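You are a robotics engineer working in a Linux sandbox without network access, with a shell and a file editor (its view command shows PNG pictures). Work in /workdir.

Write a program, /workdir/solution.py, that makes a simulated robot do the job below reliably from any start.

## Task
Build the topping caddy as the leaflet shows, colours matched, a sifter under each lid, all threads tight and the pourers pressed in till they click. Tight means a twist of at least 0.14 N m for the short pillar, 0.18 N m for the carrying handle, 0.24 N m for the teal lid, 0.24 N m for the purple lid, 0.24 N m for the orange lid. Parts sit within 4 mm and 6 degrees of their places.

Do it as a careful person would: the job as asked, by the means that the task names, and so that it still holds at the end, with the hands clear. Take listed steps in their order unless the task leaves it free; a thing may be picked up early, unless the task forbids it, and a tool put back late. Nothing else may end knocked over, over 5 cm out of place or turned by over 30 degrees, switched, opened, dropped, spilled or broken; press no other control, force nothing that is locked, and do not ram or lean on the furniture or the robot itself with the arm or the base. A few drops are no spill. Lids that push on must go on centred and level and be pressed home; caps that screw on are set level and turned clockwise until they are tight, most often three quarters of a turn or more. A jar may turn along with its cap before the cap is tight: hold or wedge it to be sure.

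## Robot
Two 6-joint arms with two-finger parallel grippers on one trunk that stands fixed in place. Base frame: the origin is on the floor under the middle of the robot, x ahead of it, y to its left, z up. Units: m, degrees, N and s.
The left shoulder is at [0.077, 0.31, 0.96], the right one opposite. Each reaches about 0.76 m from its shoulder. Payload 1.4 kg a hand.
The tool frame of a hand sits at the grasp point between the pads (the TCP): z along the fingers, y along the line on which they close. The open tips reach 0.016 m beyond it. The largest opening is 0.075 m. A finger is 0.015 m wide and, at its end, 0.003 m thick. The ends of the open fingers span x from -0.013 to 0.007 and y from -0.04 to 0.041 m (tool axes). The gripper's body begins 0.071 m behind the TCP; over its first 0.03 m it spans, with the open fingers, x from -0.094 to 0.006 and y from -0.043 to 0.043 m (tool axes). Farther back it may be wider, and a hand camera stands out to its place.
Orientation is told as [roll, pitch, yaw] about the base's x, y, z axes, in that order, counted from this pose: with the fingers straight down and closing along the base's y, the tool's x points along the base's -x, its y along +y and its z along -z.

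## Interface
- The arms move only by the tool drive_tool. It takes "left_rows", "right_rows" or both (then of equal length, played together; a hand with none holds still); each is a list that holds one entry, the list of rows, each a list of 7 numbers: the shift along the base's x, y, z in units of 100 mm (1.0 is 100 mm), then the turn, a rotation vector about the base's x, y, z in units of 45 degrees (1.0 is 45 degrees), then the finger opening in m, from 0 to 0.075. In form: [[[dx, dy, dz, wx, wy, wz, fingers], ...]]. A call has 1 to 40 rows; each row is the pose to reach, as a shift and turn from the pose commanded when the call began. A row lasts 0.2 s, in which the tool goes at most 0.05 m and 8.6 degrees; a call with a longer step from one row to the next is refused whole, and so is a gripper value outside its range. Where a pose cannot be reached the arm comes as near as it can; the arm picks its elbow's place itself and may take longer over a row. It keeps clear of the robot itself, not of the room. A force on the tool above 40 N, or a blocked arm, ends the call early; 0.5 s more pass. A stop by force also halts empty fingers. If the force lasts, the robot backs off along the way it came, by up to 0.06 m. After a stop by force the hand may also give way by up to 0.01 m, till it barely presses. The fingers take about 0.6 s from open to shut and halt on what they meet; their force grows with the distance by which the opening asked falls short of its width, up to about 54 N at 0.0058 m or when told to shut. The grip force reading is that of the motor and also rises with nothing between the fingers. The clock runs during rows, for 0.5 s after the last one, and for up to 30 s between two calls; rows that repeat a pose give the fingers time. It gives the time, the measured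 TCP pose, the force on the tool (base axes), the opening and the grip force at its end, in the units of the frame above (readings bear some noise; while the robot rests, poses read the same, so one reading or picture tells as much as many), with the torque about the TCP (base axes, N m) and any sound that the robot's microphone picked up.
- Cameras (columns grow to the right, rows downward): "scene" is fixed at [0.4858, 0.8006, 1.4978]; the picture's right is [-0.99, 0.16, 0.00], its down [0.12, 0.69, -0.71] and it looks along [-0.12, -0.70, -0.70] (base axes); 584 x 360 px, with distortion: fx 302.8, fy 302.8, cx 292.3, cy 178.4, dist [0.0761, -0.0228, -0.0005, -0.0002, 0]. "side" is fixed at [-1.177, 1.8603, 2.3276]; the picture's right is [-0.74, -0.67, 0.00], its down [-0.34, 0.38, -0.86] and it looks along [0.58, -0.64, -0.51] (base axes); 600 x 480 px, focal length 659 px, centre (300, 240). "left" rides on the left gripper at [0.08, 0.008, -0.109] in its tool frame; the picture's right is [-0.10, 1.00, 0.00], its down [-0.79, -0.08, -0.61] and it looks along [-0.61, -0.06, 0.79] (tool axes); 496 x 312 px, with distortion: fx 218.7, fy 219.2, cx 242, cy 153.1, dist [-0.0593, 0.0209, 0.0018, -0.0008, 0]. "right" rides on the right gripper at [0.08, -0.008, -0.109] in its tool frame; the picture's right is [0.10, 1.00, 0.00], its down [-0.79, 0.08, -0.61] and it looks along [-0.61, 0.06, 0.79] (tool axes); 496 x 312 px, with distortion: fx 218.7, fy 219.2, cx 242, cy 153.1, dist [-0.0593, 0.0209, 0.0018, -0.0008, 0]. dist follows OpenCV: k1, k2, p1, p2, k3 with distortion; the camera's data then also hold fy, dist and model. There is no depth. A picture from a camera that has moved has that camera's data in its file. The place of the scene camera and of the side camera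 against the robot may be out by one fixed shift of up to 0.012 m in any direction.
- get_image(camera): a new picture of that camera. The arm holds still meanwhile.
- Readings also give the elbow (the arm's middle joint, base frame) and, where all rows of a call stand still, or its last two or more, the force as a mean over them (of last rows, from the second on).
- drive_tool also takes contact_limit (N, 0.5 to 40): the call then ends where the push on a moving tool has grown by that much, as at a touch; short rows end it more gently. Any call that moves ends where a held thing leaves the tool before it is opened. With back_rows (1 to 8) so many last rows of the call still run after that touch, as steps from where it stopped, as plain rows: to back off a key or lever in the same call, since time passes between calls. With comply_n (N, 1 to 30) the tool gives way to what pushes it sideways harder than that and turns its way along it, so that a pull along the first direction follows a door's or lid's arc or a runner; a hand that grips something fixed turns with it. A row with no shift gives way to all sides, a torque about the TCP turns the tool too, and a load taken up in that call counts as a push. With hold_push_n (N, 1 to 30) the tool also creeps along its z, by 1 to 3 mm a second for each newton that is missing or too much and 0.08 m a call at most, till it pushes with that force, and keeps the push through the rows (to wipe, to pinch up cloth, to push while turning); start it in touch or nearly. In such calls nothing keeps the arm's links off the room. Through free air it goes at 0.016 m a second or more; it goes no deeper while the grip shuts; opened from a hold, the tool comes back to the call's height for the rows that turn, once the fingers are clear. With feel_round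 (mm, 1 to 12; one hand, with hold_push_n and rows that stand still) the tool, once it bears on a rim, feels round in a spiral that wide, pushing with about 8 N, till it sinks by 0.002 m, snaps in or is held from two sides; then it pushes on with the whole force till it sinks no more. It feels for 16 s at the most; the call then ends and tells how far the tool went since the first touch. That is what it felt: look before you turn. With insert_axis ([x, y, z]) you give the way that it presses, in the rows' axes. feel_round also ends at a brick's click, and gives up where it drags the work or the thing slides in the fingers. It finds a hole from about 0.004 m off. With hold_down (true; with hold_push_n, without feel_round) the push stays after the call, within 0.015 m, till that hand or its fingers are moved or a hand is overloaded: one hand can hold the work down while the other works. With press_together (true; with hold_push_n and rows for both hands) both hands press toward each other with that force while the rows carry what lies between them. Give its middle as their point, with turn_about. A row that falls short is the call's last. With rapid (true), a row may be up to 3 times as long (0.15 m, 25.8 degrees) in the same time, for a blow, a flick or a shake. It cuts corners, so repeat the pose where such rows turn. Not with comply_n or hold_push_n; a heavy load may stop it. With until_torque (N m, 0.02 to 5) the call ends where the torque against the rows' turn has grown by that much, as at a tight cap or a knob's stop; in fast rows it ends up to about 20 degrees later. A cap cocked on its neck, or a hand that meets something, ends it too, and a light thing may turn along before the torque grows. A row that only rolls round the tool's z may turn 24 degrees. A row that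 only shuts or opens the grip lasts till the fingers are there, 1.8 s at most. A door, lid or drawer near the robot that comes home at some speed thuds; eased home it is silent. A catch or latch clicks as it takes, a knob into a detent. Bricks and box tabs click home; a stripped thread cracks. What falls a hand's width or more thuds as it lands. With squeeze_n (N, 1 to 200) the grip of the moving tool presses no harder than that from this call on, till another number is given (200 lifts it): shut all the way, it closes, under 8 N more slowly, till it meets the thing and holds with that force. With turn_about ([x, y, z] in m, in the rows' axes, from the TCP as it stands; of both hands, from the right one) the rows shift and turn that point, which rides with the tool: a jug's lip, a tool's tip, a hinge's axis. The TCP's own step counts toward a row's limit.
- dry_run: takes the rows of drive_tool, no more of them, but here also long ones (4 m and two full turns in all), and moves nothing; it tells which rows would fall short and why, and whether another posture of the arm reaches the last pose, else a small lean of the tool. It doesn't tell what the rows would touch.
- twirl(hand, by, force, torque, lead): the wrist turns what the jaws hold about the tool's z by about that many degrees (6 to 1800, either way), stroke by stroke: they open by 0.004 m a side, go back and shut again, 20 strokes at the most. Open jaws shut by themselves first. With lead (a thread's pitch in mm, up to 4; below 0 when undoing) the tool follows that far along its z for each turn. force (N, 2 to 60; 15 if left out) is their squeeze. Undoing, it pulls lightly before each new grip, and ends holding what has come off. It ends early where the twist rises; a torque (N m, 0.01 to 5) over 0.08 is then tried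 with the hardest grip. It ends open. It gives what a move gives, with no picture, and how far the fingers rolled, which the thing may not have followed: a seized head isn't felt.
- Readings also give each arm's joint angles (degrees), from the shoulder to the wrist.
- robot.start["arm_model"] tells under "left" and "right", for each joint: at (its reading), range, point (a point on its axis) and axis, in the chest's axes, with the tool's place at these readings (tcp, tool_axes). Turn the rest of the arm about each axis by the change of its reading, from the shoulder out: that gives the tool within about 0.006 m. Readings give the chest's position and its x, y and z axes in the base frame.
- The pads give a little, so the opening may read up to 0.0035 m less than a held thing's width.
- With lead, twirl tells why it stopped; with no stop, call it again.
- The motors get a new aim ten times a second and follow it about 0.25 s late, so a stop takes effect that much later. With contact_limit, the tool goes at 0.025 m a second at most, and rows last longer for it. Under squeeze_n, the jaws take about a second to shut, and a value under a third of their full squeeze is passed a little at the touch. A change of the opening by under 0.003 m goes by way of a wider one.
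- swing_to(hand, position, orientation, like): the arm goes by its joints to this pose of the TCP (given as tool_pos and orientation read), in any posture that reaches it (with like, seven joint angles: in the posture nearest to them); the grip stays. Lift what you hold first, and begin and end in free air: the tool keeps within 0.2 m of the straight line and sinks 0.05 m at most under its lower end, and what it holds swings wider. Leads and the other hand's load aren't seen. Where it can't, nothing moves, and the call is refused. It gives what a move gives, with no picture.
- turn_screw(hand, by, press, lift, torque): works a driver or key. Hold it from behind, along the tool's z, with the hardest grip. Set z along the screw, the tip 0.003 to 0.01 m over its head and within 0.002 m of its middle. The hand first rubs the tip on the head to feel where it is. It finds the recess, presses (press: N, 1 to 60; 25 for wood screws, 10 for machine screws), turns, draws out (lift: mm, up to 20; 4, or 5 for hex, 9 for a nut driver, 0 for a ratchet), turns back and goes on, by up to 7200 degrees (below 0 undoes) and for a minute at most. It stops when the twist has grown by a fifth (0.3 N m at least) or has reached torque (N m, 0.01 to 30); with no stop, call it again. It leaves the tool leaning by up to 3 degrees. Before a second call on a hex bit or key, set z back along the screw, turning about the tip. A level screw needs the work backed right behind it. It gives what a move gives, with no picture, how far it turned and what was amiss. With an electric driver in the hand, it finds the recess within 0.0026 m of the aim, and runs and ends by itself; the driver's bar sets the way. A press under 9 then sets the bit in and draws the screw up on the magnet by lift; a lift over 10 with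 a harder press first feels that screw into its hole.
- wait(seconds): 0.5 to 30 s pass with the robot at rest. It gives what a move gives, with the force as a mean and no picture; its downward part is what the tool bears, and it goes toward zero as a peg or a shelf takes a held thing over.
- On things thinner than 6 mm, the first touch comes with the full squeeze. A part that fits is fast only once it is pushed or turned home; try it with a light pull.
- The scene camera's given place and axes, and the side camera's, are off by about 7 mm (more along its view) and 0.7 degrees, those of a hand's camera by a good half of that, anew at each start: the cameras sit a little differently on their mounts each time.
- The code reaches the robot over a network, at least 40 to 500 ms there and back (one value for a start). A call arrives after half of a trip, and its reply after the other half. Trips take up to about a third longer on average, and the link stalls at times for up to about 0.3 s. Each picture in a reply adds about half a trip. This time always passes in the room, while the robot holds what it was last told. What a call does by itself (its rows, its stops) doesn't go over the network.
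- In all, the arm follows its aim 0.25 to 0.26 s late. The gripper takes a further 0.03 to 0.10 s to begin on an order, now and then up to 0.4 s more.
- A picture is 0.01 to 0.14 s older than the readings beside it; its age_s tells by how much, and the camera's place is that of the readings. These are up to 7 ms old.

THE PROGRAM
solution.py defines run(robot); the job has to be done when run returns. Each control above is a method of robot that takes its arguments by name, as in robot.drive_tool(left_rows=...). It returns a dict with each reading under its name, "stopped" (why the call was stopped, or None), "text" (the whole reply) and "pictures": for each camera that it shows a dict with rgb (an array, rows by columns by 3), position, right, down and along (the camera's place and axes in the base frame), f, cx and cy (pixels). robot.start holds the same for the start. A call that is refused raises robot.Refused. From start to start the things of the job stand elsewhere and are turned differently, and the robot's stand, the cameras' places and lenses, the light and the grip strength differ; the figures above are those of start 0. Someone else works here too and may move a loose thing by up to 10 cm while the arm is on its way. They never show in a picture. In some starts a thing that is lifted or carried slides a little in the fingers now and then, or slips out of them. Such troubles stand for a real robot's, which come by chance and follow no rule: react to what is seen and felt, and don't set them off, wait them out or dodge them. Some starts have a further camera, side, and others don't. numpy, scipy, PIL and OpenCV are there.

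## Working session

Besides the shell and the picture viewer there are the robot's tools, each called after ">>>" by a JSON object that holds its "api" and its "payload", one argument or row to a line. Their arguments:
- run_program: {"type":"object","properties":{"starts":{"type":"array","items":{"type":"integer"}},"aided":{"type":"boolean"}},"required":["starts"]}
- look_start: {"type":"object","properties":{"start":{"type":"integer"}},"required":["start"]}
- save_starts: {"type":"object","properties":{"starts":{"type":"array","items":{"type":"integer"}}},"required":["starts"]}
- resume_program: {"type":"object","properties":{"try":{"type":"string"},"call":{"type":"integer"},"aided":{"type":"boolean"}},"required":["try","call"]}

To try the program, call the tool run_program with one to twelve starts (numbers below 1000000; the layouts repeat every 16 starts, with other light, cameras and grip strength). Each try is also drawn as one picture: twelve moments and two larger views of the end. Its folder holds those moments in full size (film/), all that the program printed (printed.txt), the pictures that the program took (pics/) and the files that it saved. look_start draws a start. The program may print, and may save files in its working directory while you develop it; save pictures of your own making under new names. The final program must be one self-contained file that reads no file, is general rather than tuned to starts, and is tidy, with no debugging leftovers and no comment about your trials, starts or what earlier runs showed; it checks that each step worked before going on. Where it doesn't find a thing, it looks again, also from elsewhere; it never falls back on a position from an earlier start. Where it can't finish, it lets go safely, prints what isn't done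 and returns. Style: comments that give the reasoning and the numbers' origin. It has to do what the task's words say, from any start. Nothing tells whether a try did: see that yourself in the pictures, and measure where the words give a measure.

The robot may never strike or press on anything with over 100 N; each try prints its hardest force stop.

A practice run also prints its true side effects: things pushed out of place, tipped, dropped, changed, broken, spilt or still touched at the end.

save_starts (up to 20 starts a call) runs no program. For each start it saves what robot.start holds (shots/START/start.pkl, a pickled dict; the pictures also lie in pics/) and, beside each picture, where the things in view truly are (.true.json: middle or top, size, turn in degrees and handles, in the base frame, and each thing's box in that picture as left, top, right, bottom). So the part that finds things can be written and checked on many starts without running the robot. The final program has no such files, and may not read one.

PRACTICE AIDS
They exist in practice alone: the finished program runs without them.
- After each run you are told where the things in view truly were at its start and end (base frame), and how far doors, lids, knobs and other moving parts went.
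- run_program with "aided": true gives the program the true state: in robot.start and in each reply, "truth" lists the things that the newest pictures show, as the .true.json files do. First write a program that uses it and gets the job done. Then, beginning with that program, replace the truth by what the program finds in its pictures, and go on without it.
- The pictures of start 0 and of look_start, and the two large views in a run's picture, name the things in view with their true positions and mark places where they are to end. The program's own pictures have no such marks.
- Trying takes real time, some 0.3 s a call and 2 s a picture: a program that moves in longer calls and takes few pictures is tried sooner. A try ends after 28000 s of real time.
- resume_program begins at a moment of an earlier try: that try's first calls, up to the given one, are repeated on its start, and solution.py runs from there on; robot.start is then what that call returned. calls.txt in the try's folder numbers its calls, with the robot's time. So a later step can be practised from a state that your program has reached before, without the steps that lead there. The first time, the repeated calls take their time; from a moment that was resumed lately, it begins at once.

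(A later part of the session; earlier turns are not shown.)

View /workdir/v/a.png

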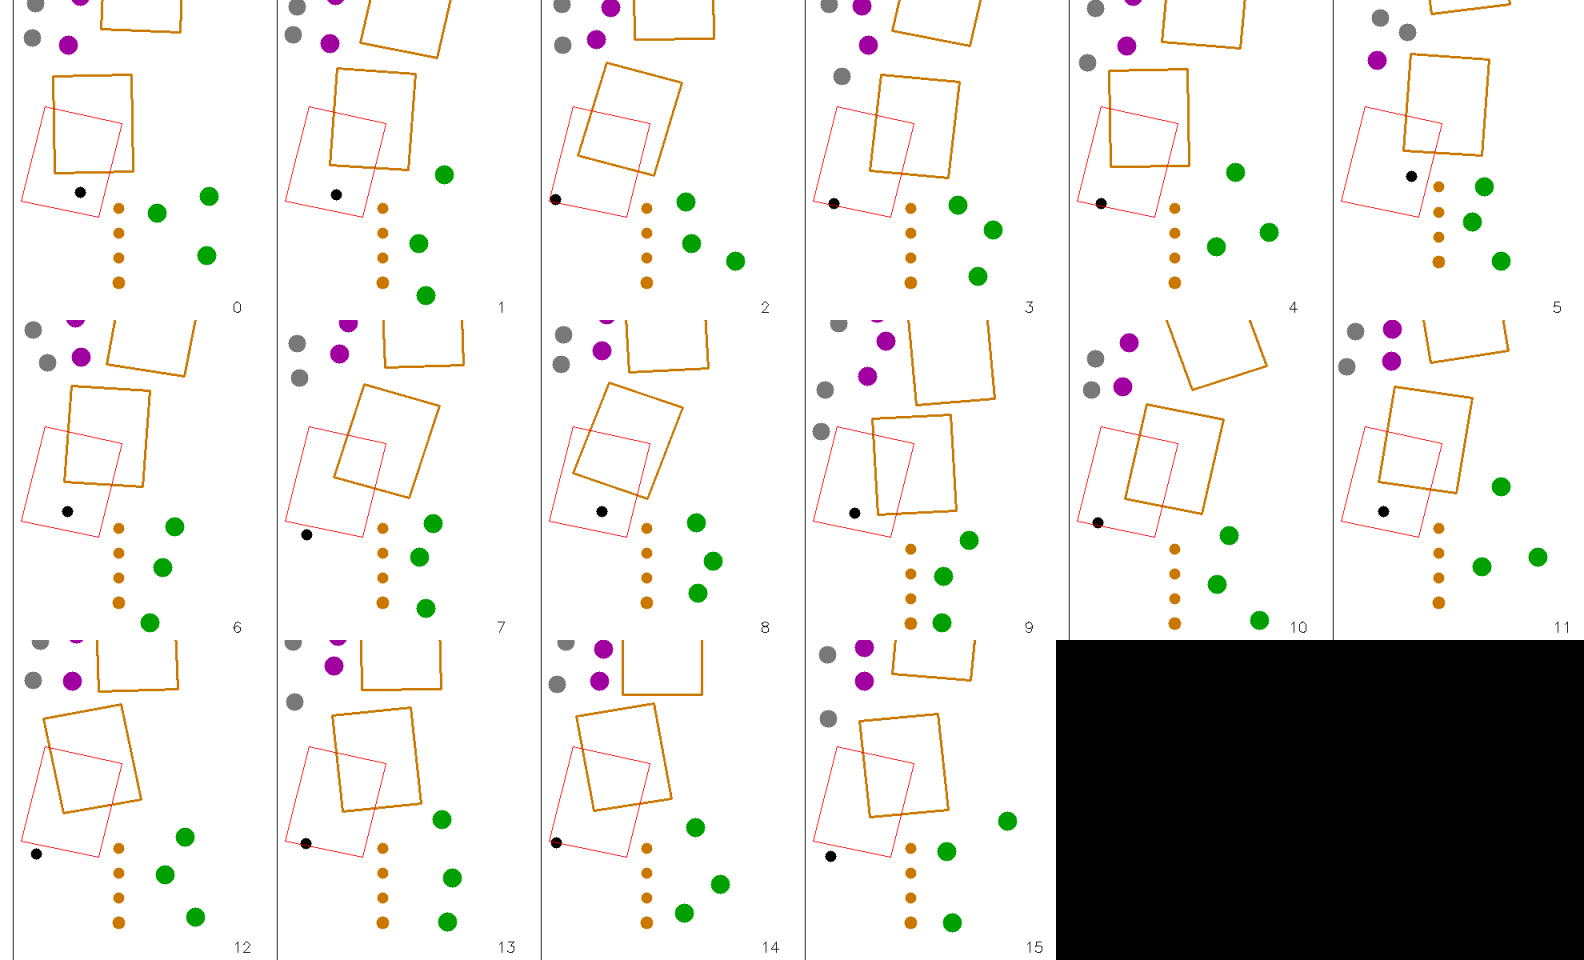

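```bash
cd /workdir; wc -l src/*.py dev/*.py; cat src/a_math.py src/b_shapes.py
```

```text
   123 src/a_math.py
   299 src/b_shapes.py
    98 src/c_belief.py
   198 src/d_arm.py
   258 src/e_view.py
   172 src/f_bench.py
   220 src/g_motion.py
   288 src/h_skills.py
     9 dev/an1.py
     8 dev/an2.py
    13 dev/an3.py
    13 dev/an4.py
     9 dev/c0.py
    12 dev/c1.py
    21 dev/c2.py
    55 dev/cal.py
    13 dev/cal2.py
    47 dev/cal3.py
    37 dev/cal4.py
    16 dev/cal5.py
    57 dev/dv.py
    68 dev/e1.py
     8 dev/ed.py
    35 dev/ex1.py
    22 dev/f1.py
    60 dev/f2.py
    27 dev/feas.py
     2 dev/feas2.py
    19 dev/g1.py
    51 dev/g2.py
    18 dev/g3.py
     6 dev/g4.py
    20 dev/g5.py
    28 dev/g6.py
    20 dev/k1.py
    43 dev/kin.py
    18 dev/lay.py
    14 dev/lay2.py
    53 dev/lib.py
    40 dev/lib0.py
    11 dev/mk.py
     8 dev/ov.py
     8 dev/p1.py
    16 dev/q0.py
    14 dev/rec.py
    23 dev/scan.py
    21 dev/t1.py
    16 dev/t2.py
    55 dev/v0.py
    10 dev/w1.py
    22 dev/w2.py
    23 dev/x1.py
    20 dev/x2.py
    10 dev/x3.py
    11 dev/x4.py
  2786 total
"""Builds the topping caddy with two soft arms and their hand cameras."""
from collections import namedtuple
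from itertools import product

import cv2
import numpy as np
from scipy.sparse.csgraph import dijkstra
from scipy.spatial import ConvexHull

MM = 0.001
DEG = np.pi / 180
TABLE = 0.74                                # height of the bench top
X, Y, Z = np.eye(3)
FINGERS_DOWN = np.diag([-1.0, 1.0, -1.0])   # tool axes at orientation [0, 0, 0]


# ------------------------------------------------------------------ geometry

def length(v):
    return float(np.linalg.norm(v))


def unit(v):
    return v / (np.linalg.norm(v, axis=-1, keepdims=True) + 1e-12)


def skew(v):
    return np.array([[0, -v[2], v[1]], [v[2], 0, -v[0]], [-v[1], v[0], 0]])


def rot(v):
    """Rotation matrix of a rotation vector."""
    return cv2.Rodrigues(np.array(v, float))[0]


def rotvec(R):
    v = np.array([R[2, 1] - R[1, 2], R[0, 2] - R[2, 0], R[1, 0] - R[0, 1]]) / 2
    sine, cosine = length(v), (np.trace(R) - 1) / 2
    if sine < 1e-6:
        return v if cosine > 0 else cv2.Rodrigues(np.array(R))[0].ravel()
    return v * np.arctan2(sine, cosine) / sine


def squared_up(axes):
    """The rotation matrix nearest to three rounded axes."""
    u, _, vt = np.linalg.svd(np.array(axes, float).T)
    return u @ vt


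def pose(p=(0, 0, 0), R=np.eye(3)):
    T = np.eye(4)
    T[:3, :3], T[:3, 3] = R, p
    return T


def inverse(T):
    return pose(-T[:3, :3].T @ T[:3, 3], T[:3, :3].T)


def apply(T, points):
    return points @ T[:3, :3].T + T[:3, 3]


def nudged(T, d):
    """T shifted by d[:3] and turned about its own origin by d[3:], in its parent's axes."""
    return pose(T[:3, 3] + d[:3], rot(d[3:6]) @ T[:3, :3])


def shifted(T, v):
    return pose(T[:3, 3] + v, T[:3, :3])


def turned(T, point, w):
    """T turned by the rotation vector w about a point."""
    R = rot(w)
    return pose(point + R @ (T[:3, 3] - point), R @ T[:3, :3])


def difference(A, B):
    """The nudge that takes B to A."""
    return np.concatenate([A[:3, 3] - B[:3, 3], rotvec(A[:3, :3] @ B[:3, :3].T)])


def lever(arm):
    """Carries a nudge over to a point that lies `arm` away on the same body."""
    M = np.eye(6)
    M[:3, 3:] = -skew(arm)
    return M


def both(R):
    return np.kron(np.eye(2), R)


def yaw_of(T):
    return np.arctan2(T[1, 0], T[0, 0])


def tilt_of(T):
    return np.arccos(np.clip(T[2, 2], -1, 1))


def wrap(angle, period=2 * np.pi):
    return (angle + period / 2) % period - period / 2


def upright(p, yaw=0.0):
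    return pose(p, rot(Z * yaw))


def hand_pose(p, heading, lean):
    """Tool pose with a level closing line, the fingers leaning from straight down toward `heading`."""
    return pose(p, rot(Z * heading) @ rot(-Y * lean) @ FINGERS_DOWN)


def heading_of(T):
    return np.arctan2(-T[0, 1], T[1, 1])


def spread(across, along, tilt, spin):
    """Standard deviations of a pose, from mm and degrees, with z as its axis."""
    return np.array([across * MM, across * MM, along * MM, tilt * DEG, tilt * DEG, spin * DEG])


# -------------------------------------------------------------------- shapes
# A solid answers two questions in its own frame: how far points are from it, and whether it
# lies between an eye and those points. It also lists the edges that an eye sees of it, each
# as (points, tangents, outward directions, material on the inner side).

EDGE_STEP = 2.0 * MM    # about 3 pixels at grasping distance, so that samples are independent


def circle(centre, radius):
    a = np.linspace(0, 2 * np.pi, max(8, int(2 * np.pi * radius / EDGE_STEP)), endpoint=False)
    out = np.stack([np.cos(a), np.sin(a), 0 * a], 1)
    return centre + radius * out, np.stack([-out[:, 1], out[:, 0], 0 * a], 1), out


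def line(a, b, outward, step=EDGE_STEP):
    n = max(1, round(length(b - a) / step))
    t = (np.arange(n)[:, None] + 0.5) / n
    return a + t * (b - a), np.tile(unit(b - a), (n, 1)), np.tile(outward, (n, 1))


class Lathe:
    """A solid of revolution: (radius, height, material up to the next point) in mm, bottom to top."""

    def __init__(self, *profile):
        self.rz = np.array([p[:2] for p in profile], float) * MM
        self.material = [p[2] if len(p) > 2 else None for p in profile]
        step = unit(np.diff(self.rz, axis=0))
        self.normal = np.stack([step[:, 1], -step[:, 0]], 1)
        rising = step[:, 1] > 0.01
        self.r0, self.z0 = self.rz[:-1][rising].T
        self.r1, self.z1 = self.rz[1:][rising].T

    def distance(self, P):
        r, z = np.hypot(P[:, :1], P[:, 1:2]), P[:, 2:]
        slope = (self.r1 - self.r0) / (self.z1 - self.z0)
        side = (r - self.r0 - slope * (np.clip(z, self.z0, self.z1) - self.z0)) / np.hypot(1, slope)
        end = np.maximum(self.z0 - z, z - self.z1)
        return np.where((side > 0) & (end > 0), np.hypot(side, end), np.maximum(side, end)).min(1)

    def hides(self, eye, P, grow):
        d = P - eye
        dz = np.where(np.abs(d[:, 2:]) < 1e-6, 1e-6, d[:, 2:])
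        ta, tb = (self.z0 - grow - eye[2]) / dz, (self.z1 + grow - eye[2]) / dz
        lo, hi = np.maximum(np.minimum(ta, tb), 0), np.minimum(np.maximum(ta, tb), 1)
        slope = (self.r1 - self.r0) / (self.z1 - self.z0)
        r, dr = self.r0 + grow + slope * (eye[2] - self.z0), slope * dz
        # Along a ray, (distance from the axis)^2 - (the cone's radius)^2 is a parabola.
        a = (d[:, :2] ** 2).sum(1, keepdims=True) - dr ** 2
        b = d[:, :2] @ eye[:2, None] - r * dr
        c = eye[:2] @ eye[:2] - r ** 2
        least = np.min([a * t * t + 2 * b * t + c for t in (lo, hi, np.clip(-b / (a + 1e-12), lo, hi))], 0)
        return ((lo < hi) & (least < 0) & (self.z1 - self.z0 > -2 * grow)).any(1)

    def edges(self, eye):
        far, bearing = np.hypot(eye[0], eye[1]), np.arctan2(eye[1], eye[0])
        for i, (nr, nz) in enumerate(self.normal):
            (r, z), (r1, z1), material = self.rz[i], self.rz[i + 1], self.material[i]
            grazing = (nr * r - nz * (eye[2] - z)) / (nr * far + 1e-12)
            if material and nr > 0 and abs(grazing) < 1:
                for a in bearing + np.arccos(grazing) * np.array([-1, 1]):
                    out = np.array([np.cos(a), np.sin(a), 0])
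                    yield *line(r * out + z * Z, r1 * out + z1 * Z, nr * out + nz * Z), material
            mr, mz = self.normal[i - 1]
            if i and material and self.material[i - 1] and mr * nz - mz * nr > 0:
                P, T, out = circle(z * Z, r)
                below, above = mr * out + mz * Z, nr * out + nz * Z
                keep = (((eye - P) * below).sum(1) > 0) != (((eye - P) * above).sum(1) > 0)
                yield P[keep], T[keep], (below + above)[keep], material


class Prism:
    """An upright convex prism (corners counter-clockwise, mm), perhaps with round holes."""

    def __init__(self, corners, z0, z1, material, holes=(), bore=0.0, floor=None):
        self.corners = np.c_[np.array(corners) * MM, np.zeros(len(corners))]
        self.next = np.roll(self.corners, -1, 0)
        self.normal = np.cross(unit(self.next - self.corners), Z)
        self.offset = (self.normal * self.corners).sum(1)
        self.z0, self.z1, self.material = z0 * MM, z1 * MM, material
        self.holes, self.bore = np.array(holes).reshape(-1, 2), bore * MM
        self.floor = -1.0 if floor is None else floor * MM

    def outside(self, P):
        """Distance from the prism's outline, seen from above."""
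        d = (P @ self.normal.T - self.offset).max(1)
        if self.bore:
            inside = self.bore - np.linalg.norm(P[:, None, :2] - self.holes, axis=2).min(1)
            d = np.maximum(d, np.minimum(inside, P[:, 2] - self.floor))
        return d

    def distance(self, P):
        return np.maximum(self.outside(P), np.maximum(self.z0 - P[:, 2], P[:, 2] - self.z1))

    def hides(self, eye, P, grow):
        hidden = np.zeros(len(P), bool)
        for z in np.linspace(self.z0 - grow, self.z1 + grow, 4):
            t = (z - eye[2]) / (P[:, 2] - eye[2] + 1e-9)
            hidden |= (t > 0) & (t < 1) & (self.outside(eye + t[:, None] * (P - eye)) < grow)
        return hidden

    def edges(self, eye):
        front = self.normal @ eye > self.offset
        step = EDGE_STEP * (2 if self.bore else 1)
        for i, (a, b, n) in enumerate(zip(self.corners, self.next, self.normal)):
            if front[i] != front[i - 1]:
                yield *line(a + self.z0 * Z, a + self.z1 * Z, n + self.normal[i - 1]), self.material
            for z, up in ((self.z0, -1), (self.z1, 1)):
                # A block with blind pockets stands on the bench; shadow blurs its lower edges.
                if front[i] != (up * (eye[2] - z) > 0) and (up > 0 or self.floor < 0):
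                    yield *line(a + z * Z, b + z * Z, n + up * Z, step), self.material
        for hole in self.holes:
            for z, up in ((self.z0, -1), (self.z1, 1)):
                P, T, out = circle(np.r_[hole, z], self.bore)
                if self.floor < 0:
                    keep = (((P - eye) * out).sum(1) > 0) != (up * (eye[2] - z) > 0)
                    yield P[keep], T[keep], (up * Z - out)[keep], self.material
                elif up > 0:        # a pocket's wall is darker than the top, so the whole rim shows
                    yield P, T, -out, 'rim'


class Mark:
    """A flat round patch of colour (mm) that faces up."""

    def __init__(self, centre, radius, material):
        self.ring, self.material = circle(np.array(centre) * MM, radius * MM), material

    def distance(self, P):
        return np.ones(len(P))

    def hides(self, eye, P, grow):
        return np.zeros(len(P), bool)

    def edges(self, eye):
        up = eye - self.ring[0][0]
        if up[2] > 0.25 * length(up):       # at a flatter angle it melts into its surroundings
            yield *self.ring, self.material


class Dots(Mark):
    """Small dark holes in a flat top (mm). Each is sampled at its middle, across four directions."""

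    def __init__(self, centres):
        a = np.tile(np.arange(4) * 45 * DEG, len(centres))[:, None]
        # The long tangents keep these samples from being thinned out.
        self.ring = np.repeat(centres, 4, 0) * MM, 20 * (np.cos(a) * Y - np.sin(a) * X), np.cos(a) * X + np.sin(a) * Y + 9 * Z
        self.material = 'hole'


def skin(solid, low, high, step, seeds=np.zeros((0, 3))):
    """Points on a solid's surface, about `step` apart, for collision checks."""
    fine = step / 4
    grid = np.stack(np.meshgrid(*[np.linspace(a, b, int((b - a) / fine) + 2) for a, b in zip(low, high)]), -1).reshape(-1, 3)
    depth = solid.distance(grid)
    on = (depth < 1e-4) & (depth > -fine)
    # Of the points in each cell, the one farthest from the middle is kept: it marks an edge if there is one.
    points = grid[on][np.argsort(-np.linalg.norm((grid[on] - (low + high) / 2) / (high - low), axis=1))]
    return np.vstack([seeds, points[np.unique(np.round(points / step), axis=0, return_index=True)[1]]])


class Hull:
    """The convex hull of some points (mm)."""

    def __init__(self, corners, step=12):
        self.corners = np.array(corners, float) * MM
        hull = ConvexHull(self.corners)
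        planes = np.unique(hull.equations.round(7), axis=0)
        self.normal, self.offset = planes[:, :3], -planes[:, 3]
        self.centre = self.corners.mean(0)
        self.size = np.linalg.norm(self.corners - self.centre, axis=1).max()
        self.skin = skin(self, self.corners.min(0), self.corners.max(0), step * MM, self.corners)

    def distance(self, P):
        return (P @ self.normal.T - self.offset).max(1)

    def hides(self, eye, P, grow):
        room, rate = self.offset + grow - self.normal @ eye, (P - eye) @ self.normal.T
        t = room / np.where(np.abs(rate) < 1e-9, 1e-9, rate)
        return np.where(rate < 0, t, 0).max(1).clip(0) < np.where(rate >= 0, t, 1).min(1).clip(None, 1)


def box(xs, ys, zs, step=14):
    return Hull([(x, y, z) for x in xs for y in ys for z in zs], step)


class Shape:
    """A part's solids. Its main material shows at the height `anchor`. One that is not round may have probes:
    (point, material, whether that material shows there)."""

    def __init__(self, kind, radius, height, material, anchor, solids, symmetry=None, probes=()):
        self.kind, self.material, self.solids, self.probes = kind, material, solids, probes
        self.radius, self.height, self.anchor = radius * MM, height * MM, anchor * MM
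        self.symmetry = symmetry and symmetry * DEG     # None: the same all round
        self.centre, self.size = Z * self.height / 2, np.hypot(self.radius, self.height / 2)
        reach = self.radius * (X + Y)
        self.skin = skin(self, -reach, reach + Z * self.height, np.clip(self.radius / 3, 6 * MM, 16 * MM))

    def distance(self, P):
        return np.min([s.distance(P) for s in self.solids], 0)

    def footprint(self, P):
        """How far points are from the shape as seen from above, holes left out."""
        if self.symmetry and self.radius > 0.05:
            return np.linalg.norm(np.maximum(np.abs(P[:, :2]) - np.abs(self.skin[:, :2]).max(0), 0), axis=1)
        return np.hypot(P[:, 0], P[:, 1]) - self.radius

    def hides(self, eye, P, grow):
        return np.any([s.hides(eye, P, grow) for s in self.solids], 0)

    def edges(self, eye):
        P, T, out, material = join([e for s in self.solids for e in s.edges(eye)])
        keep = ~self.hides(eye, P + 0.5 * MM * unit(out), -0.3 * MM)
        return P[keep], T[keep], out[keep], material[keep]


def join(edges):
    return (*(np.vstack([e[i] for e in edges]) for i in range(3)),
            np.concatenate([np.full(len(e[0]), MATERIALS.index(e[3])) for e in edges]))


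# Sizes in mm, measured by fitting these models to close-up pictures of the parts.
OILS, SPICES = ('yellow', 'red', 'green'), ('orange', 'purple', 'teal')
MATERIALS = (*OILS, *SPICES, 'wood', 'rim', 'black', 'steel', 'hole')
# The base's x runs along the two rows and its y from the shakers' row to the cruets' row.
POCKETS = {'green': (-78, 52), 'red': (0, 52), 'yellow': (78, 52),
           'teal': (-78, -52), 'purple': (0, -52), 'orange': (78, -52)}
BOARD = np.array([(116, 88), (-116, 88), (-116, -88), (116, -88)])
HOLES = np.array(list(POCKETS.values())) * MM
BASE_TOP, POCKET_FLOOR, STUD_TOP = 23, 11, 34

BASE = Shape('base', 146, STUD_TOP, 'wood', BASE_TOP, [
    Prism(BOARD * 0.998, 0, BASE_TOP, 'wood', HOLES, 24.9, POCKET_FLOOR),
    Lathe((3, BASE_TOP), (3, STUD_TOP)),
    *[Mark((*xy, 11.4), 17.9, colour) for colour, xy in POCKETS.items()]], 360,
    [(np.r_[xy, 11.4] * MM, colour, 1) for colour, xy in POCKETS.items()]
    + [(np.array([x, y, BASE_TOP]) * MM, 'wood', 1) for x in (-39, 39) for y in (-60, 60)])
PLATE = Shape('plate', 146, 22, 'black', 4, [
    Prism(BOARD, 0, 4, 'black', HOLES, 25.5),
    Lathe((15, 4), (15, 22))], 180,
    [(np.r_[hole, 0], 'black', 0) for hole in HOLES]
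    + [(np.array([x, y, 4]) * MM, 'black', 1) for x, y in ((-39, 60), (39, 60), (-39, -60), (39, -60), (-100, 0), (100, 0))])
PILLAR = Shape('pillar', 13, 57, 'steel', 18, [
    Prism([(12.8 * np.cos(a), 12.8 * np.sin(a)) for a in np.arange(6) * 60 * DEG], 0, 26, 'steel'),
    Lathe((2.9, 26, 'steel'), (2.9, 56, 'steel'), (2, 57, 'steel'), (0, 57))], 60)
HANDLE = Shape('handle', 16, 134, 'wood', 118, [
    Lathe((0, 0, 'steel'), (12, 0, 'steel'), (12, 14), (10.3, 14, 'wood'), (8.7, 95, 'wood'), (15.7, 108.5, 'wood'), (15.7, 126, 'wood'),
          (7.6, 133.4, 'wood'), (0, 133.4))])
SIFTER_DOTS = np.array([(0, 0, 18)] + [(9.5 * np.cos(a * DEG), 9.5 * np.sin(a * DEG), 18) for a in (0, 60, 120, 180, 300)])
SIFTER = Shape('sifter', 21, 18, 'hole', 18, [
    Lathe((0, 0), (17.5, 0), (17.5, 8, 'steel'), (21, 8, 'steel'), (21, 16.7, 'steel'), (20, 18, 'steel'), (0, 18)),
    Dots(SIFTER_DOTS)], 360, [(dot * MM, 'hole', 1) for dot in SIFTER_DOTS])


def cruet_shape(c):     # the label, from 55 to 80 mm, has no contrast against the bench
    return Shape('cruet', 23.5, 135, c, 110, [
        Lathe((0, 0, c), (21.4, 0, c), (22.4, 1, c), (22.8, 55), (23, 80, c), (23, 93, c), (19.5, 102, c),
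              (11.6, 114.5, c), (11.6, 133.5, c), (11, 134.3, c), (0, 134.3))])


def pourer_shape(c):
    return Shape('pourer', 13, 60, c, 17, [
        Lathe((0, 0), (8, 0), (8, 14, c), (12.6, 14, c), (12.6, 27, c), (7, 27), (4.5, 33, 'steel'), (2.7, 59),
              (0, 59))])


def shaker_shape(c):
    return Shape('shaker', 23.5, 88, c, 84, [
        Lathe((0, 0, c), (21.6, 0, c), (22.6, 1, c), (22.8, 42), (23, 66, c), (23, 76, c), (21.7, 77.5, c),
              (21.6, 86.5, c), (21, 87.4, c), (0, 87.4))])


def lid_shape(c):
    return Shape('lid', 26, 22, c, 12, [Lathe((0, 0, c), (25.7, 0, c), (25.9, 21, c), (25.4, 22, c), (0, 22))])


# The gripper in its tool frame, measured in pictures taken by the other hand. A finger is told
# by its sections (z, x from, x to, y from, y to), with y counted outward from its pad.
FINGER = [(16, -6, 7, 0, 2.5), (-6, -24, 7.5, 0.5, 9), (-33, -46, 8, 2, 19), (-50, -93, 8, 3, 29), (-66, -93, 8, 3, 29)]
FINGER_HULLS = [Hull([(x, y, z) for z, x0, x1, y0, y1 in pair for x in (x0, x1) for y in (y0, y1)], step)
                for *pair, step in zip(FINGER, FINGER[1:], (6, 9, 12, 14))]
PALM_HULLS = [box((-94, 6), (-50, 50), (-86, -58)), box((-94, -14), (-30, 30), (-190, -86))]
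CAMERA_HULL = box((66, 104), (-22, 22), (-136, -98))
# A finger's outline as its own camera sees it: up the slanted edge, round the tip, down the back.
FINGER_OUTLINE = np.array([(-41.2, 1.7, -25.5), (-7.8, -0.3, 10.6), (2.85, -0.05, 15.75), (7.5, 1.85, 16.8),
                           (6.9, 7.6, -12.1), (7.2, 14.7, -29.8)]) * MM
FINGER_OUTWARD = np.array([(-1, -1, 0), (0, -1, 1), (1, 0, 1), (1, 1, 0), (1, 1, 0.0)])


def finger_edges(width):
    corners = FINGER_OUTLINE + Y * width / 2
    return join([(*line(a * mirror, b * mirror, out * mirror), 'black') for mirror in (1, X - Y + Z)
                 for a, b, out in zip(corners, corners[1:], FINGER_OUTWARD)])


def hand_solids(side, width):
    """The gripper as (solid, its pose in the tool frame)."""
    fingers = [pose(Y * s * width / 2, np.diag([1.0, s, 1])) for s in (1, -1)]
    return ([(hull, T) for T in fingers for hull in FINGER_HULLS] + [(hull, pose()) for hull in PALM_HULLS]
            + [(CAMERA_HULL, pose(Y * (0.008 if side == 'left' else -0.008)))])
```

```bash
cd /workdir; cat src/c_belief.py src/d_arm.py
```

```text
# -------------------------------------------------------------------- belief
# One Kalman filter holds the errors of both arms, of the cameras' mounts and of every part's
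# pose. A picture only tells where a part is relative to a camera; the filter shares that out.

class Belief:
    def __init__(self):
        self.cov = np.zeros((0, 0))
        self.owners = []

    def add(self, owner, sigma):
        n, m = len(self.cov), len(sigma)
        self.cov = np.pad(self.cov, (0, m))
        self.cov[n:, n:] = np.diag(np.square(sigma))
        self.owners.append(owner)
        return slice(n, n + m)

    def replace(self, slot, J, sigma):
        """The states in `slot` become J times the old state, plus fresh noise."""
        rows = J @ self.cov
        self.cov[slot, :], self.cov[:, slot] = rows, rows.T
        self.cov[slot, slot] = rows @ J.T + np.diag(np.square(sigma))

    def loosen(self, slot, sigma, axes=np.eye(3)):
        self.cov[slot, slot] += both(axes) @ np.diag(np.square(sigma)) @ both(axes).T

    def correct(self, J, before, found, after):
        """J times the state had covariance `before`; it was `found`, with covariance `after`."""
        gain = np.linalg.solve(before, J @ self.cov).T
        self.cov -= gain @ (before - after) @ gain.T
        self.cov = (self.cov + self.cov.T) / 2
        step = gain @ found
        for owner in self.owners:
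            owner.correct(step[owner.slot])

    def observe(self, J, found, sigma):
        """J times the state was measured as `found`, with independent errors `sigma`."""
        before = J @ self.cov @ J.T + 1e-14 * np.eye(len(J))
        gain = before @ np.linalg.inv(before + np.diag(np.square(sigma)))
        self.correct(J, before, gain @ found, before - gain @ before)


class Body:
    """Something with a pose in the room (`world`) that depends on the filter's state (`jacobian`)."""

    def relative_jacobian(self, other):
        if other is None:
            return self.jacobian()
        return self.jacobian() - lever(self.world()[:3, 3] - other.world()[:3, 3]) @ other.jacobian()


class Frame(Body):
    """An uncertain pose, relative to a parent frame or (parent None) to the room."""

    def __init__(self, belief, parent, local, sigma):
        self.belief, self.parent, self.local = belief, parent, local
        self.slot = belief.add(self, sigma)

    def correct(self, step):
        self.local = nudged(self.local, step)

    def world(self):
        return self.parent.world() @ self.local if self.parent else self.local

    def jacobian(self):
        """How the pose in the room is nudged by each of the filter's states."""
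        if self.parent:
            R = self.parent.world()[:3, :3]
            J = lever(R @ self.local[:3, 3]) @ self.parent.jacobian()
        else:
            R, J = np.eye(3), np.zeros((6, len(self.belief.cov)))
        J[:, self.slot] += both(R)
        return J

    def hand_over(self, parent, sigma):
        """From now on it rides with `parent`; the change may have disturbed it by `sigma`."""
        T = parent.world() if parent else np.eye(4)
        J = both(T[:3, :3].T) @ self.relative_jacobian(parent)
        self.parent, self.local = parent, inverse(T) @ self.world()
        self.belief.replace(self.slot, J, sigma)

    def put(self, parent, local, sigma):
        """Forgets what was known and takes it to be at `local`."""
        self.parent, self.local = parent, local
        self.belief.replace(self.slot, np.zeros((6, len(self.belief.cov))), sigma)


class Part(Frame):
    def __init__(self, belief, name, shape, foot=TABLE):
        super().__init__(belief, None, pose(), np.zeros(6))
        self.name, self.shape = name, shape
        self.foot = foot        # the height at which it is laid out
        self.known = False
        self.sightings = self.misses = 0

    def middle(self):
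        return apply(self.world(), Z * self.shape.height / 2)



# ----------------------------------------------------------------------- arm

# Link sizes from robot.start['arm_model'].
SHOULDER, SHOULDER_OFFSET, UPPER_ARM, FOREARM, WRIST = np.array([0.06, 0.3, 0]), 0.02, 0.264, (0.245, 0.060), 0.074
WRIST_IN_TOOL = np.array([-0.044, 0, -0.1663])
GEAR = np.array([80, 80, 80, 10, 10, 10.0])     # N m/rad, from the lag of each joint under load
STRAIGHT = 34 * DEG     # with the elbow straighter than this, the hand strays from its readings by up to 15 mm
OPEN = 0.075
# How the true arm differs from its readings, as (usual value, spread). Fitted to camera poses that
# were measured against the parts; this model leaves 0.4 mm and 0.06 degrees unexplained.
ZERO_ERRORS = np.zeros(6), np.array([1.2, 1, 1, 3, 2.5, 2.5]) * DEG
BENDING = np.array([0, .05, .01, .3, .6, 0]) * DEG, np.array([0, .03, .03, .2, .4, 0]) * DEG   # per N m of weight
REST = np.zeros(6), np.array([.06, .06, .08, .1, .1, .1]) * DEG     # new with each REST_RANGE of motion
STAND = np.r_[0, 0, 0, 0, -0.75 * DEG, 0], np.r_[13 * MM, 4 * MM, 4 * MM, 0.3 * DEG, 0.45 * DEG, 0]
REST_RANGE = 15 * DEG
SLACK = np.array([.12, .02, 0, .02, .05, .04]) * DEG    # a joint trails its motor by this much
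FRICTION = np.array([.11, .25, .15, .12, .13, .15]) * DEG   # and the motor trails its command by this much
TURNOVER = 0.08 * DEG       # a smaller step back is not worth reversing a joint for


class Arm(Body):
    """Kinematics of one arm, with what is learned about how its readings err."""

    def __init__(self, belief, side, start):
        self.belief, self.side, self.sign = belief, side, 1 if side == 'left' else -1
        model = start['arm_model'][side]
        self.limits = np.array([r for r, axis in zip(model['range'], model['axis']) if length(axis)]) * DEG
        self.shoulder = start['chest position'] + SHOULDER * [1, self.sign, 1]

        self.errors, sigma = np.hstack([ZERO_ERRORS, BENDING, REST, STAND])
        self.slot = belief.add(self, sigma)
        self.joints, self.slack = np.zeros(6), np.zeros(6)
        self.read(start)
        self.command = self.reading         # the pose that rows are counted from
        self.sense = np.zeros(6)            # from -1 to 1, the way that each joint last moved
        self.sag = np.zeros(6)              # how far the joints hang off their command, friction and load aside
        self.load = 0.0                     # the weight (N) that the hand bears
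        self.aim = min(self.width, OPEN)
        self.held = None
        self.whites = []

        # The camera's reported place is the tool reading plus the mount, plus a fixed shift.
        picture = start['pictures'][side]
        axes = squared_up([picture[k] for k in ('right', 'down', 'along')])
        self.mount = pose([0.080, 0.0078 * self.sign, -0.1094], self.reading[:3, :3].T @ axes)
        self.camera_shift = picture['position'] - (self.reading @ self.mount)[:3, 3]
        self.camera = Frame(belief, self, self.mount, np.zeros(6))
        belief.loosen(self.camera.slot, spread(2.5, 5, 0.3, 0.3), self.mount[:3, :3])

    def stand(self):
        return nudged(pose(self.shoulder), self.errors[18:])

    def chain(self, q):
        """Where the tool and the joints truly are at true joint angles q (..., 6)."""
        T, points, _ = self.ideal_chain(q)
        S = self.stand() @ pose(-self.shoulder)
        return S @ T, apply(S, points)

    def solve(self, T):
        """The true joint angles for true tool poses T (..., 4, 4)."""
        return self.ideal_solve(pose(self.shoulder) @ inverse(self.stand()) @ np.asarray(T))

    def ideal_chain(self, q):
        """Tool poses at joint angles q as the robot reckons them, with each joint's point and axis."""
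        q1, q2, q3, q4, q5, q6 = np.moveaxis(q[..., None], -2, 0)
        bearing, fore, pitch = -self.sign * q1, q2 + q3 - np.pi / 2, q2 + q3 + q4 - np.pi

        def turn(a, b, angle):
            return np.cos(angle) * a + np.sin(angle) * b, np.cos(angle) * b - np.sin(angle) * a

        out, side = turn(X, Y, bearing)
        (up3, out3), (up4, out4) = turn(Z, out, fore), turn(Z, out, pitch)
        side5, up5 = turn(side, up4, self.sign * (q5 - np.pi / 2))
        out6, side6 = turn(out4, side5, self.sign * q6)
        p2 = self.shoulder + SHOULDER_OFFSET * out
        p3 = p2 + UPPER_ARM * turn(Z, out, q2)[0]
        p4 = p3 + FOREARM[0] * out3 + FOREARM[1] * up3
        p5 = p4 - WRIST * up4
        T = np.zeros(q.shape[:-1] + (4, 4))
        T[..., :3, :3] = np.stack([-out6, side6, -up5], -1)
        T[..., :3, 3], T[..., 3, 3] = p5 - T[..., :3, :3] @ WRIST_IN_TOOL, 1
        return (T, np.stack([self.shoulder + 0 * out, p2, p3, p4, p5, p5], -2),
                np.stack([-self.sign * Z + 0 * out, side, side, side, self.sign * out4, self.sign * up5], -2))

    def forward(self, q):
        T, points, axes = self.ideal_chain(q)
        return T, np.vstack([np.cross(axes, T[:3, 3] - points).T, axes.T])

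    def ideal_solve(self, T):
        """The reverse of `ideal_chain`, elbow up. Out of reach, the elbow is straight."""
        wrist = T[..., :3, 3] + T[..., :3, :3] @ WRIST_IN_TOOL - self.shoulder
        bearing = np.arctan2(wrist[..., 1], wrist[..., 0])
        c, s, R = np.cos(bearing)[..., None], np.sin(bearing)[..., None], T[..., :3, :3] @ FINGERS_DOWN
        out, side = c * R[..., 0, :] + s * R[..., 1, :], c * R[..., 1, :] - s * R[..., 0, :]
        pitch = np.arctan2(out[..., 2], R[..., 2, 2])
        r = np.hypot(wrist[..., 0], wrist[..., 1]) + WRIST * np.sin(pitch) - SHOULDER_OFFSET
        z = wrist[..., 2] + WRIST * np.cos(pitch)
        fore = np.hypot(*FOREARM)
        bend = np.arccos(np.clip((r * r + z * z - UPPER_ARM ** 2 - fore ** 2) / (2 * UPPER_ARM * fore), -1, 1))
        q2 = np.arctan2(r, z) - np.arctan2(fore * np.sin(bend), UPPER_ARM + fore * np.cos(bend))
        q3 = bend + np.arctan2(FOREARM[1], FOREARM[0])
        return np.stack([-self.sign * bearing, q2, q3, pitch + np.pi - q2 - q3,
                         np.pi / 2 - self.sign * np.arcsin(np.clip(side[..., 2], -1, 1)),
                         self.sign * np.arctan2(side[..., 0], side[..., 1])], -1)

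    def room(self, q):
        """How far true joint angles q, and their readings, are from a limit or a straight elbow."""
        low = np.maximum(self.limits[:, 0], np.r_[-np.inf, -np.inf, STRAIGHT, -np.inf, 10 * DEG, -np.inf])
        pair = np.stack([q, self.as_read(q)])
        return np.minimum(pair - low, self.limits[:, 1] - pair).min((0, -1))

    def error_terms(self, q):
        """True minus read joint angles are this matrix times the joints' errors."""
        T, points, axes = self.ideal_chain(q)
        # Rough masses (kg) at the elbow, the wrist and the palm; the filter learns the scale.
        palm = T[..., :3, 3] + T[..., :3, :3] @ [-0.044, 0, -0.12]
        weight = sum((np.cross(at[..., None, :] - points, -9.8 * kg * Z) * axes).sum(-1) * (np.arange(6) < carriers)
                     for kg, at, carriers in ((1.2, points[..., 2, :], 2), (1.0, points[..., 3, :], 3), (1.0, palm, 6)))
        one = np.ones_like(q)
        return np.concatenate([one, weight, one], -1)[..., None, :] * np.tile(np.eye(6), 3)

    def as_read(self, q):
        """What the joints read when they truly stand at q."""
        return q - self.error_terms(q - self.errors[:6]) @ self.errors[:18] - self.slack

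    def springs(self, q):
        """How far the joints at postures q give way per unit of force and torque about the TCP."""
        T, points, axes = self.chain(q)[0], *self.ideal_chain(q)[1:]
        return np.concatenate([np.cross(axes, T[..., None, :3, 3] - points), axes], -1) / GEAR[:, None]

    def commands(self, postures, wrench):
        """The poses to command so that the arm passes these true postures while the tool exerts `wrench`."""
        senses = []
        for step in np.diff(postures, axis=0, prepend=self.posture()[None]):
            self.sense = np.clip(self.sense + step / TURNOVER, -1, 1)
            senses.append(self.sense)
        lead = (self.springs(postures) @ (wrench + np.r_[Z * self.load, 0, 0, 0])[..., None])[..., 0]
        return self.ideal_chain(self.as_read(postures) + self.slack + self.sag + (FRICTION + SLACK) * senses + lead)[0]

    def strain(self):
        """How far the joints are held back from their command by something other than friction and load."""
        return (self.ideal_solve(self.command) - self.joints - self.sag - FRICTION * self.sense
                - self.springs(self.posture())[:, 2] * self.load)

    def correct(self, step):
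        self.errors = self.errors + step
        self.state = None

    def now(self):
        if self.state is None:
            terms = self.error_terms(self.joints)
            q = self.joints + terms @ self.errors[:18] + self.slack
            T = self.chain(q)[0]
            self.state = T, np.hstack([self.forward(q)[1] @ terms, lever(T[:3, 3] - self.shoulder)]), q
        return self.state

    def world(self):
        return self.now()[0]

    def posture(self):
        return self.now()[2]

    def jacobian(self):
        J = np.zeros((6, len(self.belief.cov)))
        J[:, self.slot] = self.now()[1]
        return J

    def bearing(self, point):
        return np.arctan2(point[1] - self.shoulder[1], point[0] - self.shoulder[0])

    def read(self, reply):
        roll, pitch, yaw = np.array(reply[self.side + '_orientation']) * DEG
        self.width = reply[self.side + '_grip_width']
        self.note(pose(reply[self.side + '_tool_pos'], rot(Z * yaw) @ rot(Y * pitch) @ rot(X * roll) @ FINGERS_DOWN))

    def note(self, reading):
        """Takes a new tool reading. It is finer than the joint readings, so the joints follow from it."""
        q = self.ideal_solve(reading)
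        self.slack = np.clip(self.slack - (q - self.joints), -SLACK, SLACK)
        keep = np.exp(-np.abs(q - self.joints).max() / REST_RANGE)
        if keep < 0.995:
            rest = slice(self.slot.start + 12, self.slot.start + 18)
            self.errors[12:18] *= keep
            self.belief.replace(rest, keep * np.eye(len(self.belief.cov))[rest], np.sqrt(1 - keep ** 2) * REST[1])
        self.reading, self.joints, self.state = reading, q, None

    def note_way(self, commands):
        """The side from which each joint came to its end decides where its slack lies."""
        way = self.ideal_solve(np.array(commands))
        for q in way - way[-1]:
            self.slack = np.where(np.abs(q) > 1 * DEG, np.sign(q) * SLACK, self.slack)
        self.state = None

    def note_picture(self, picture):
        axes = squared_up([picture[k] for k in ('right', 'down', 'along')])
        self.note(pose(picture['position'] - self.camera_shift, axes) @ inverse(self.mount))
```

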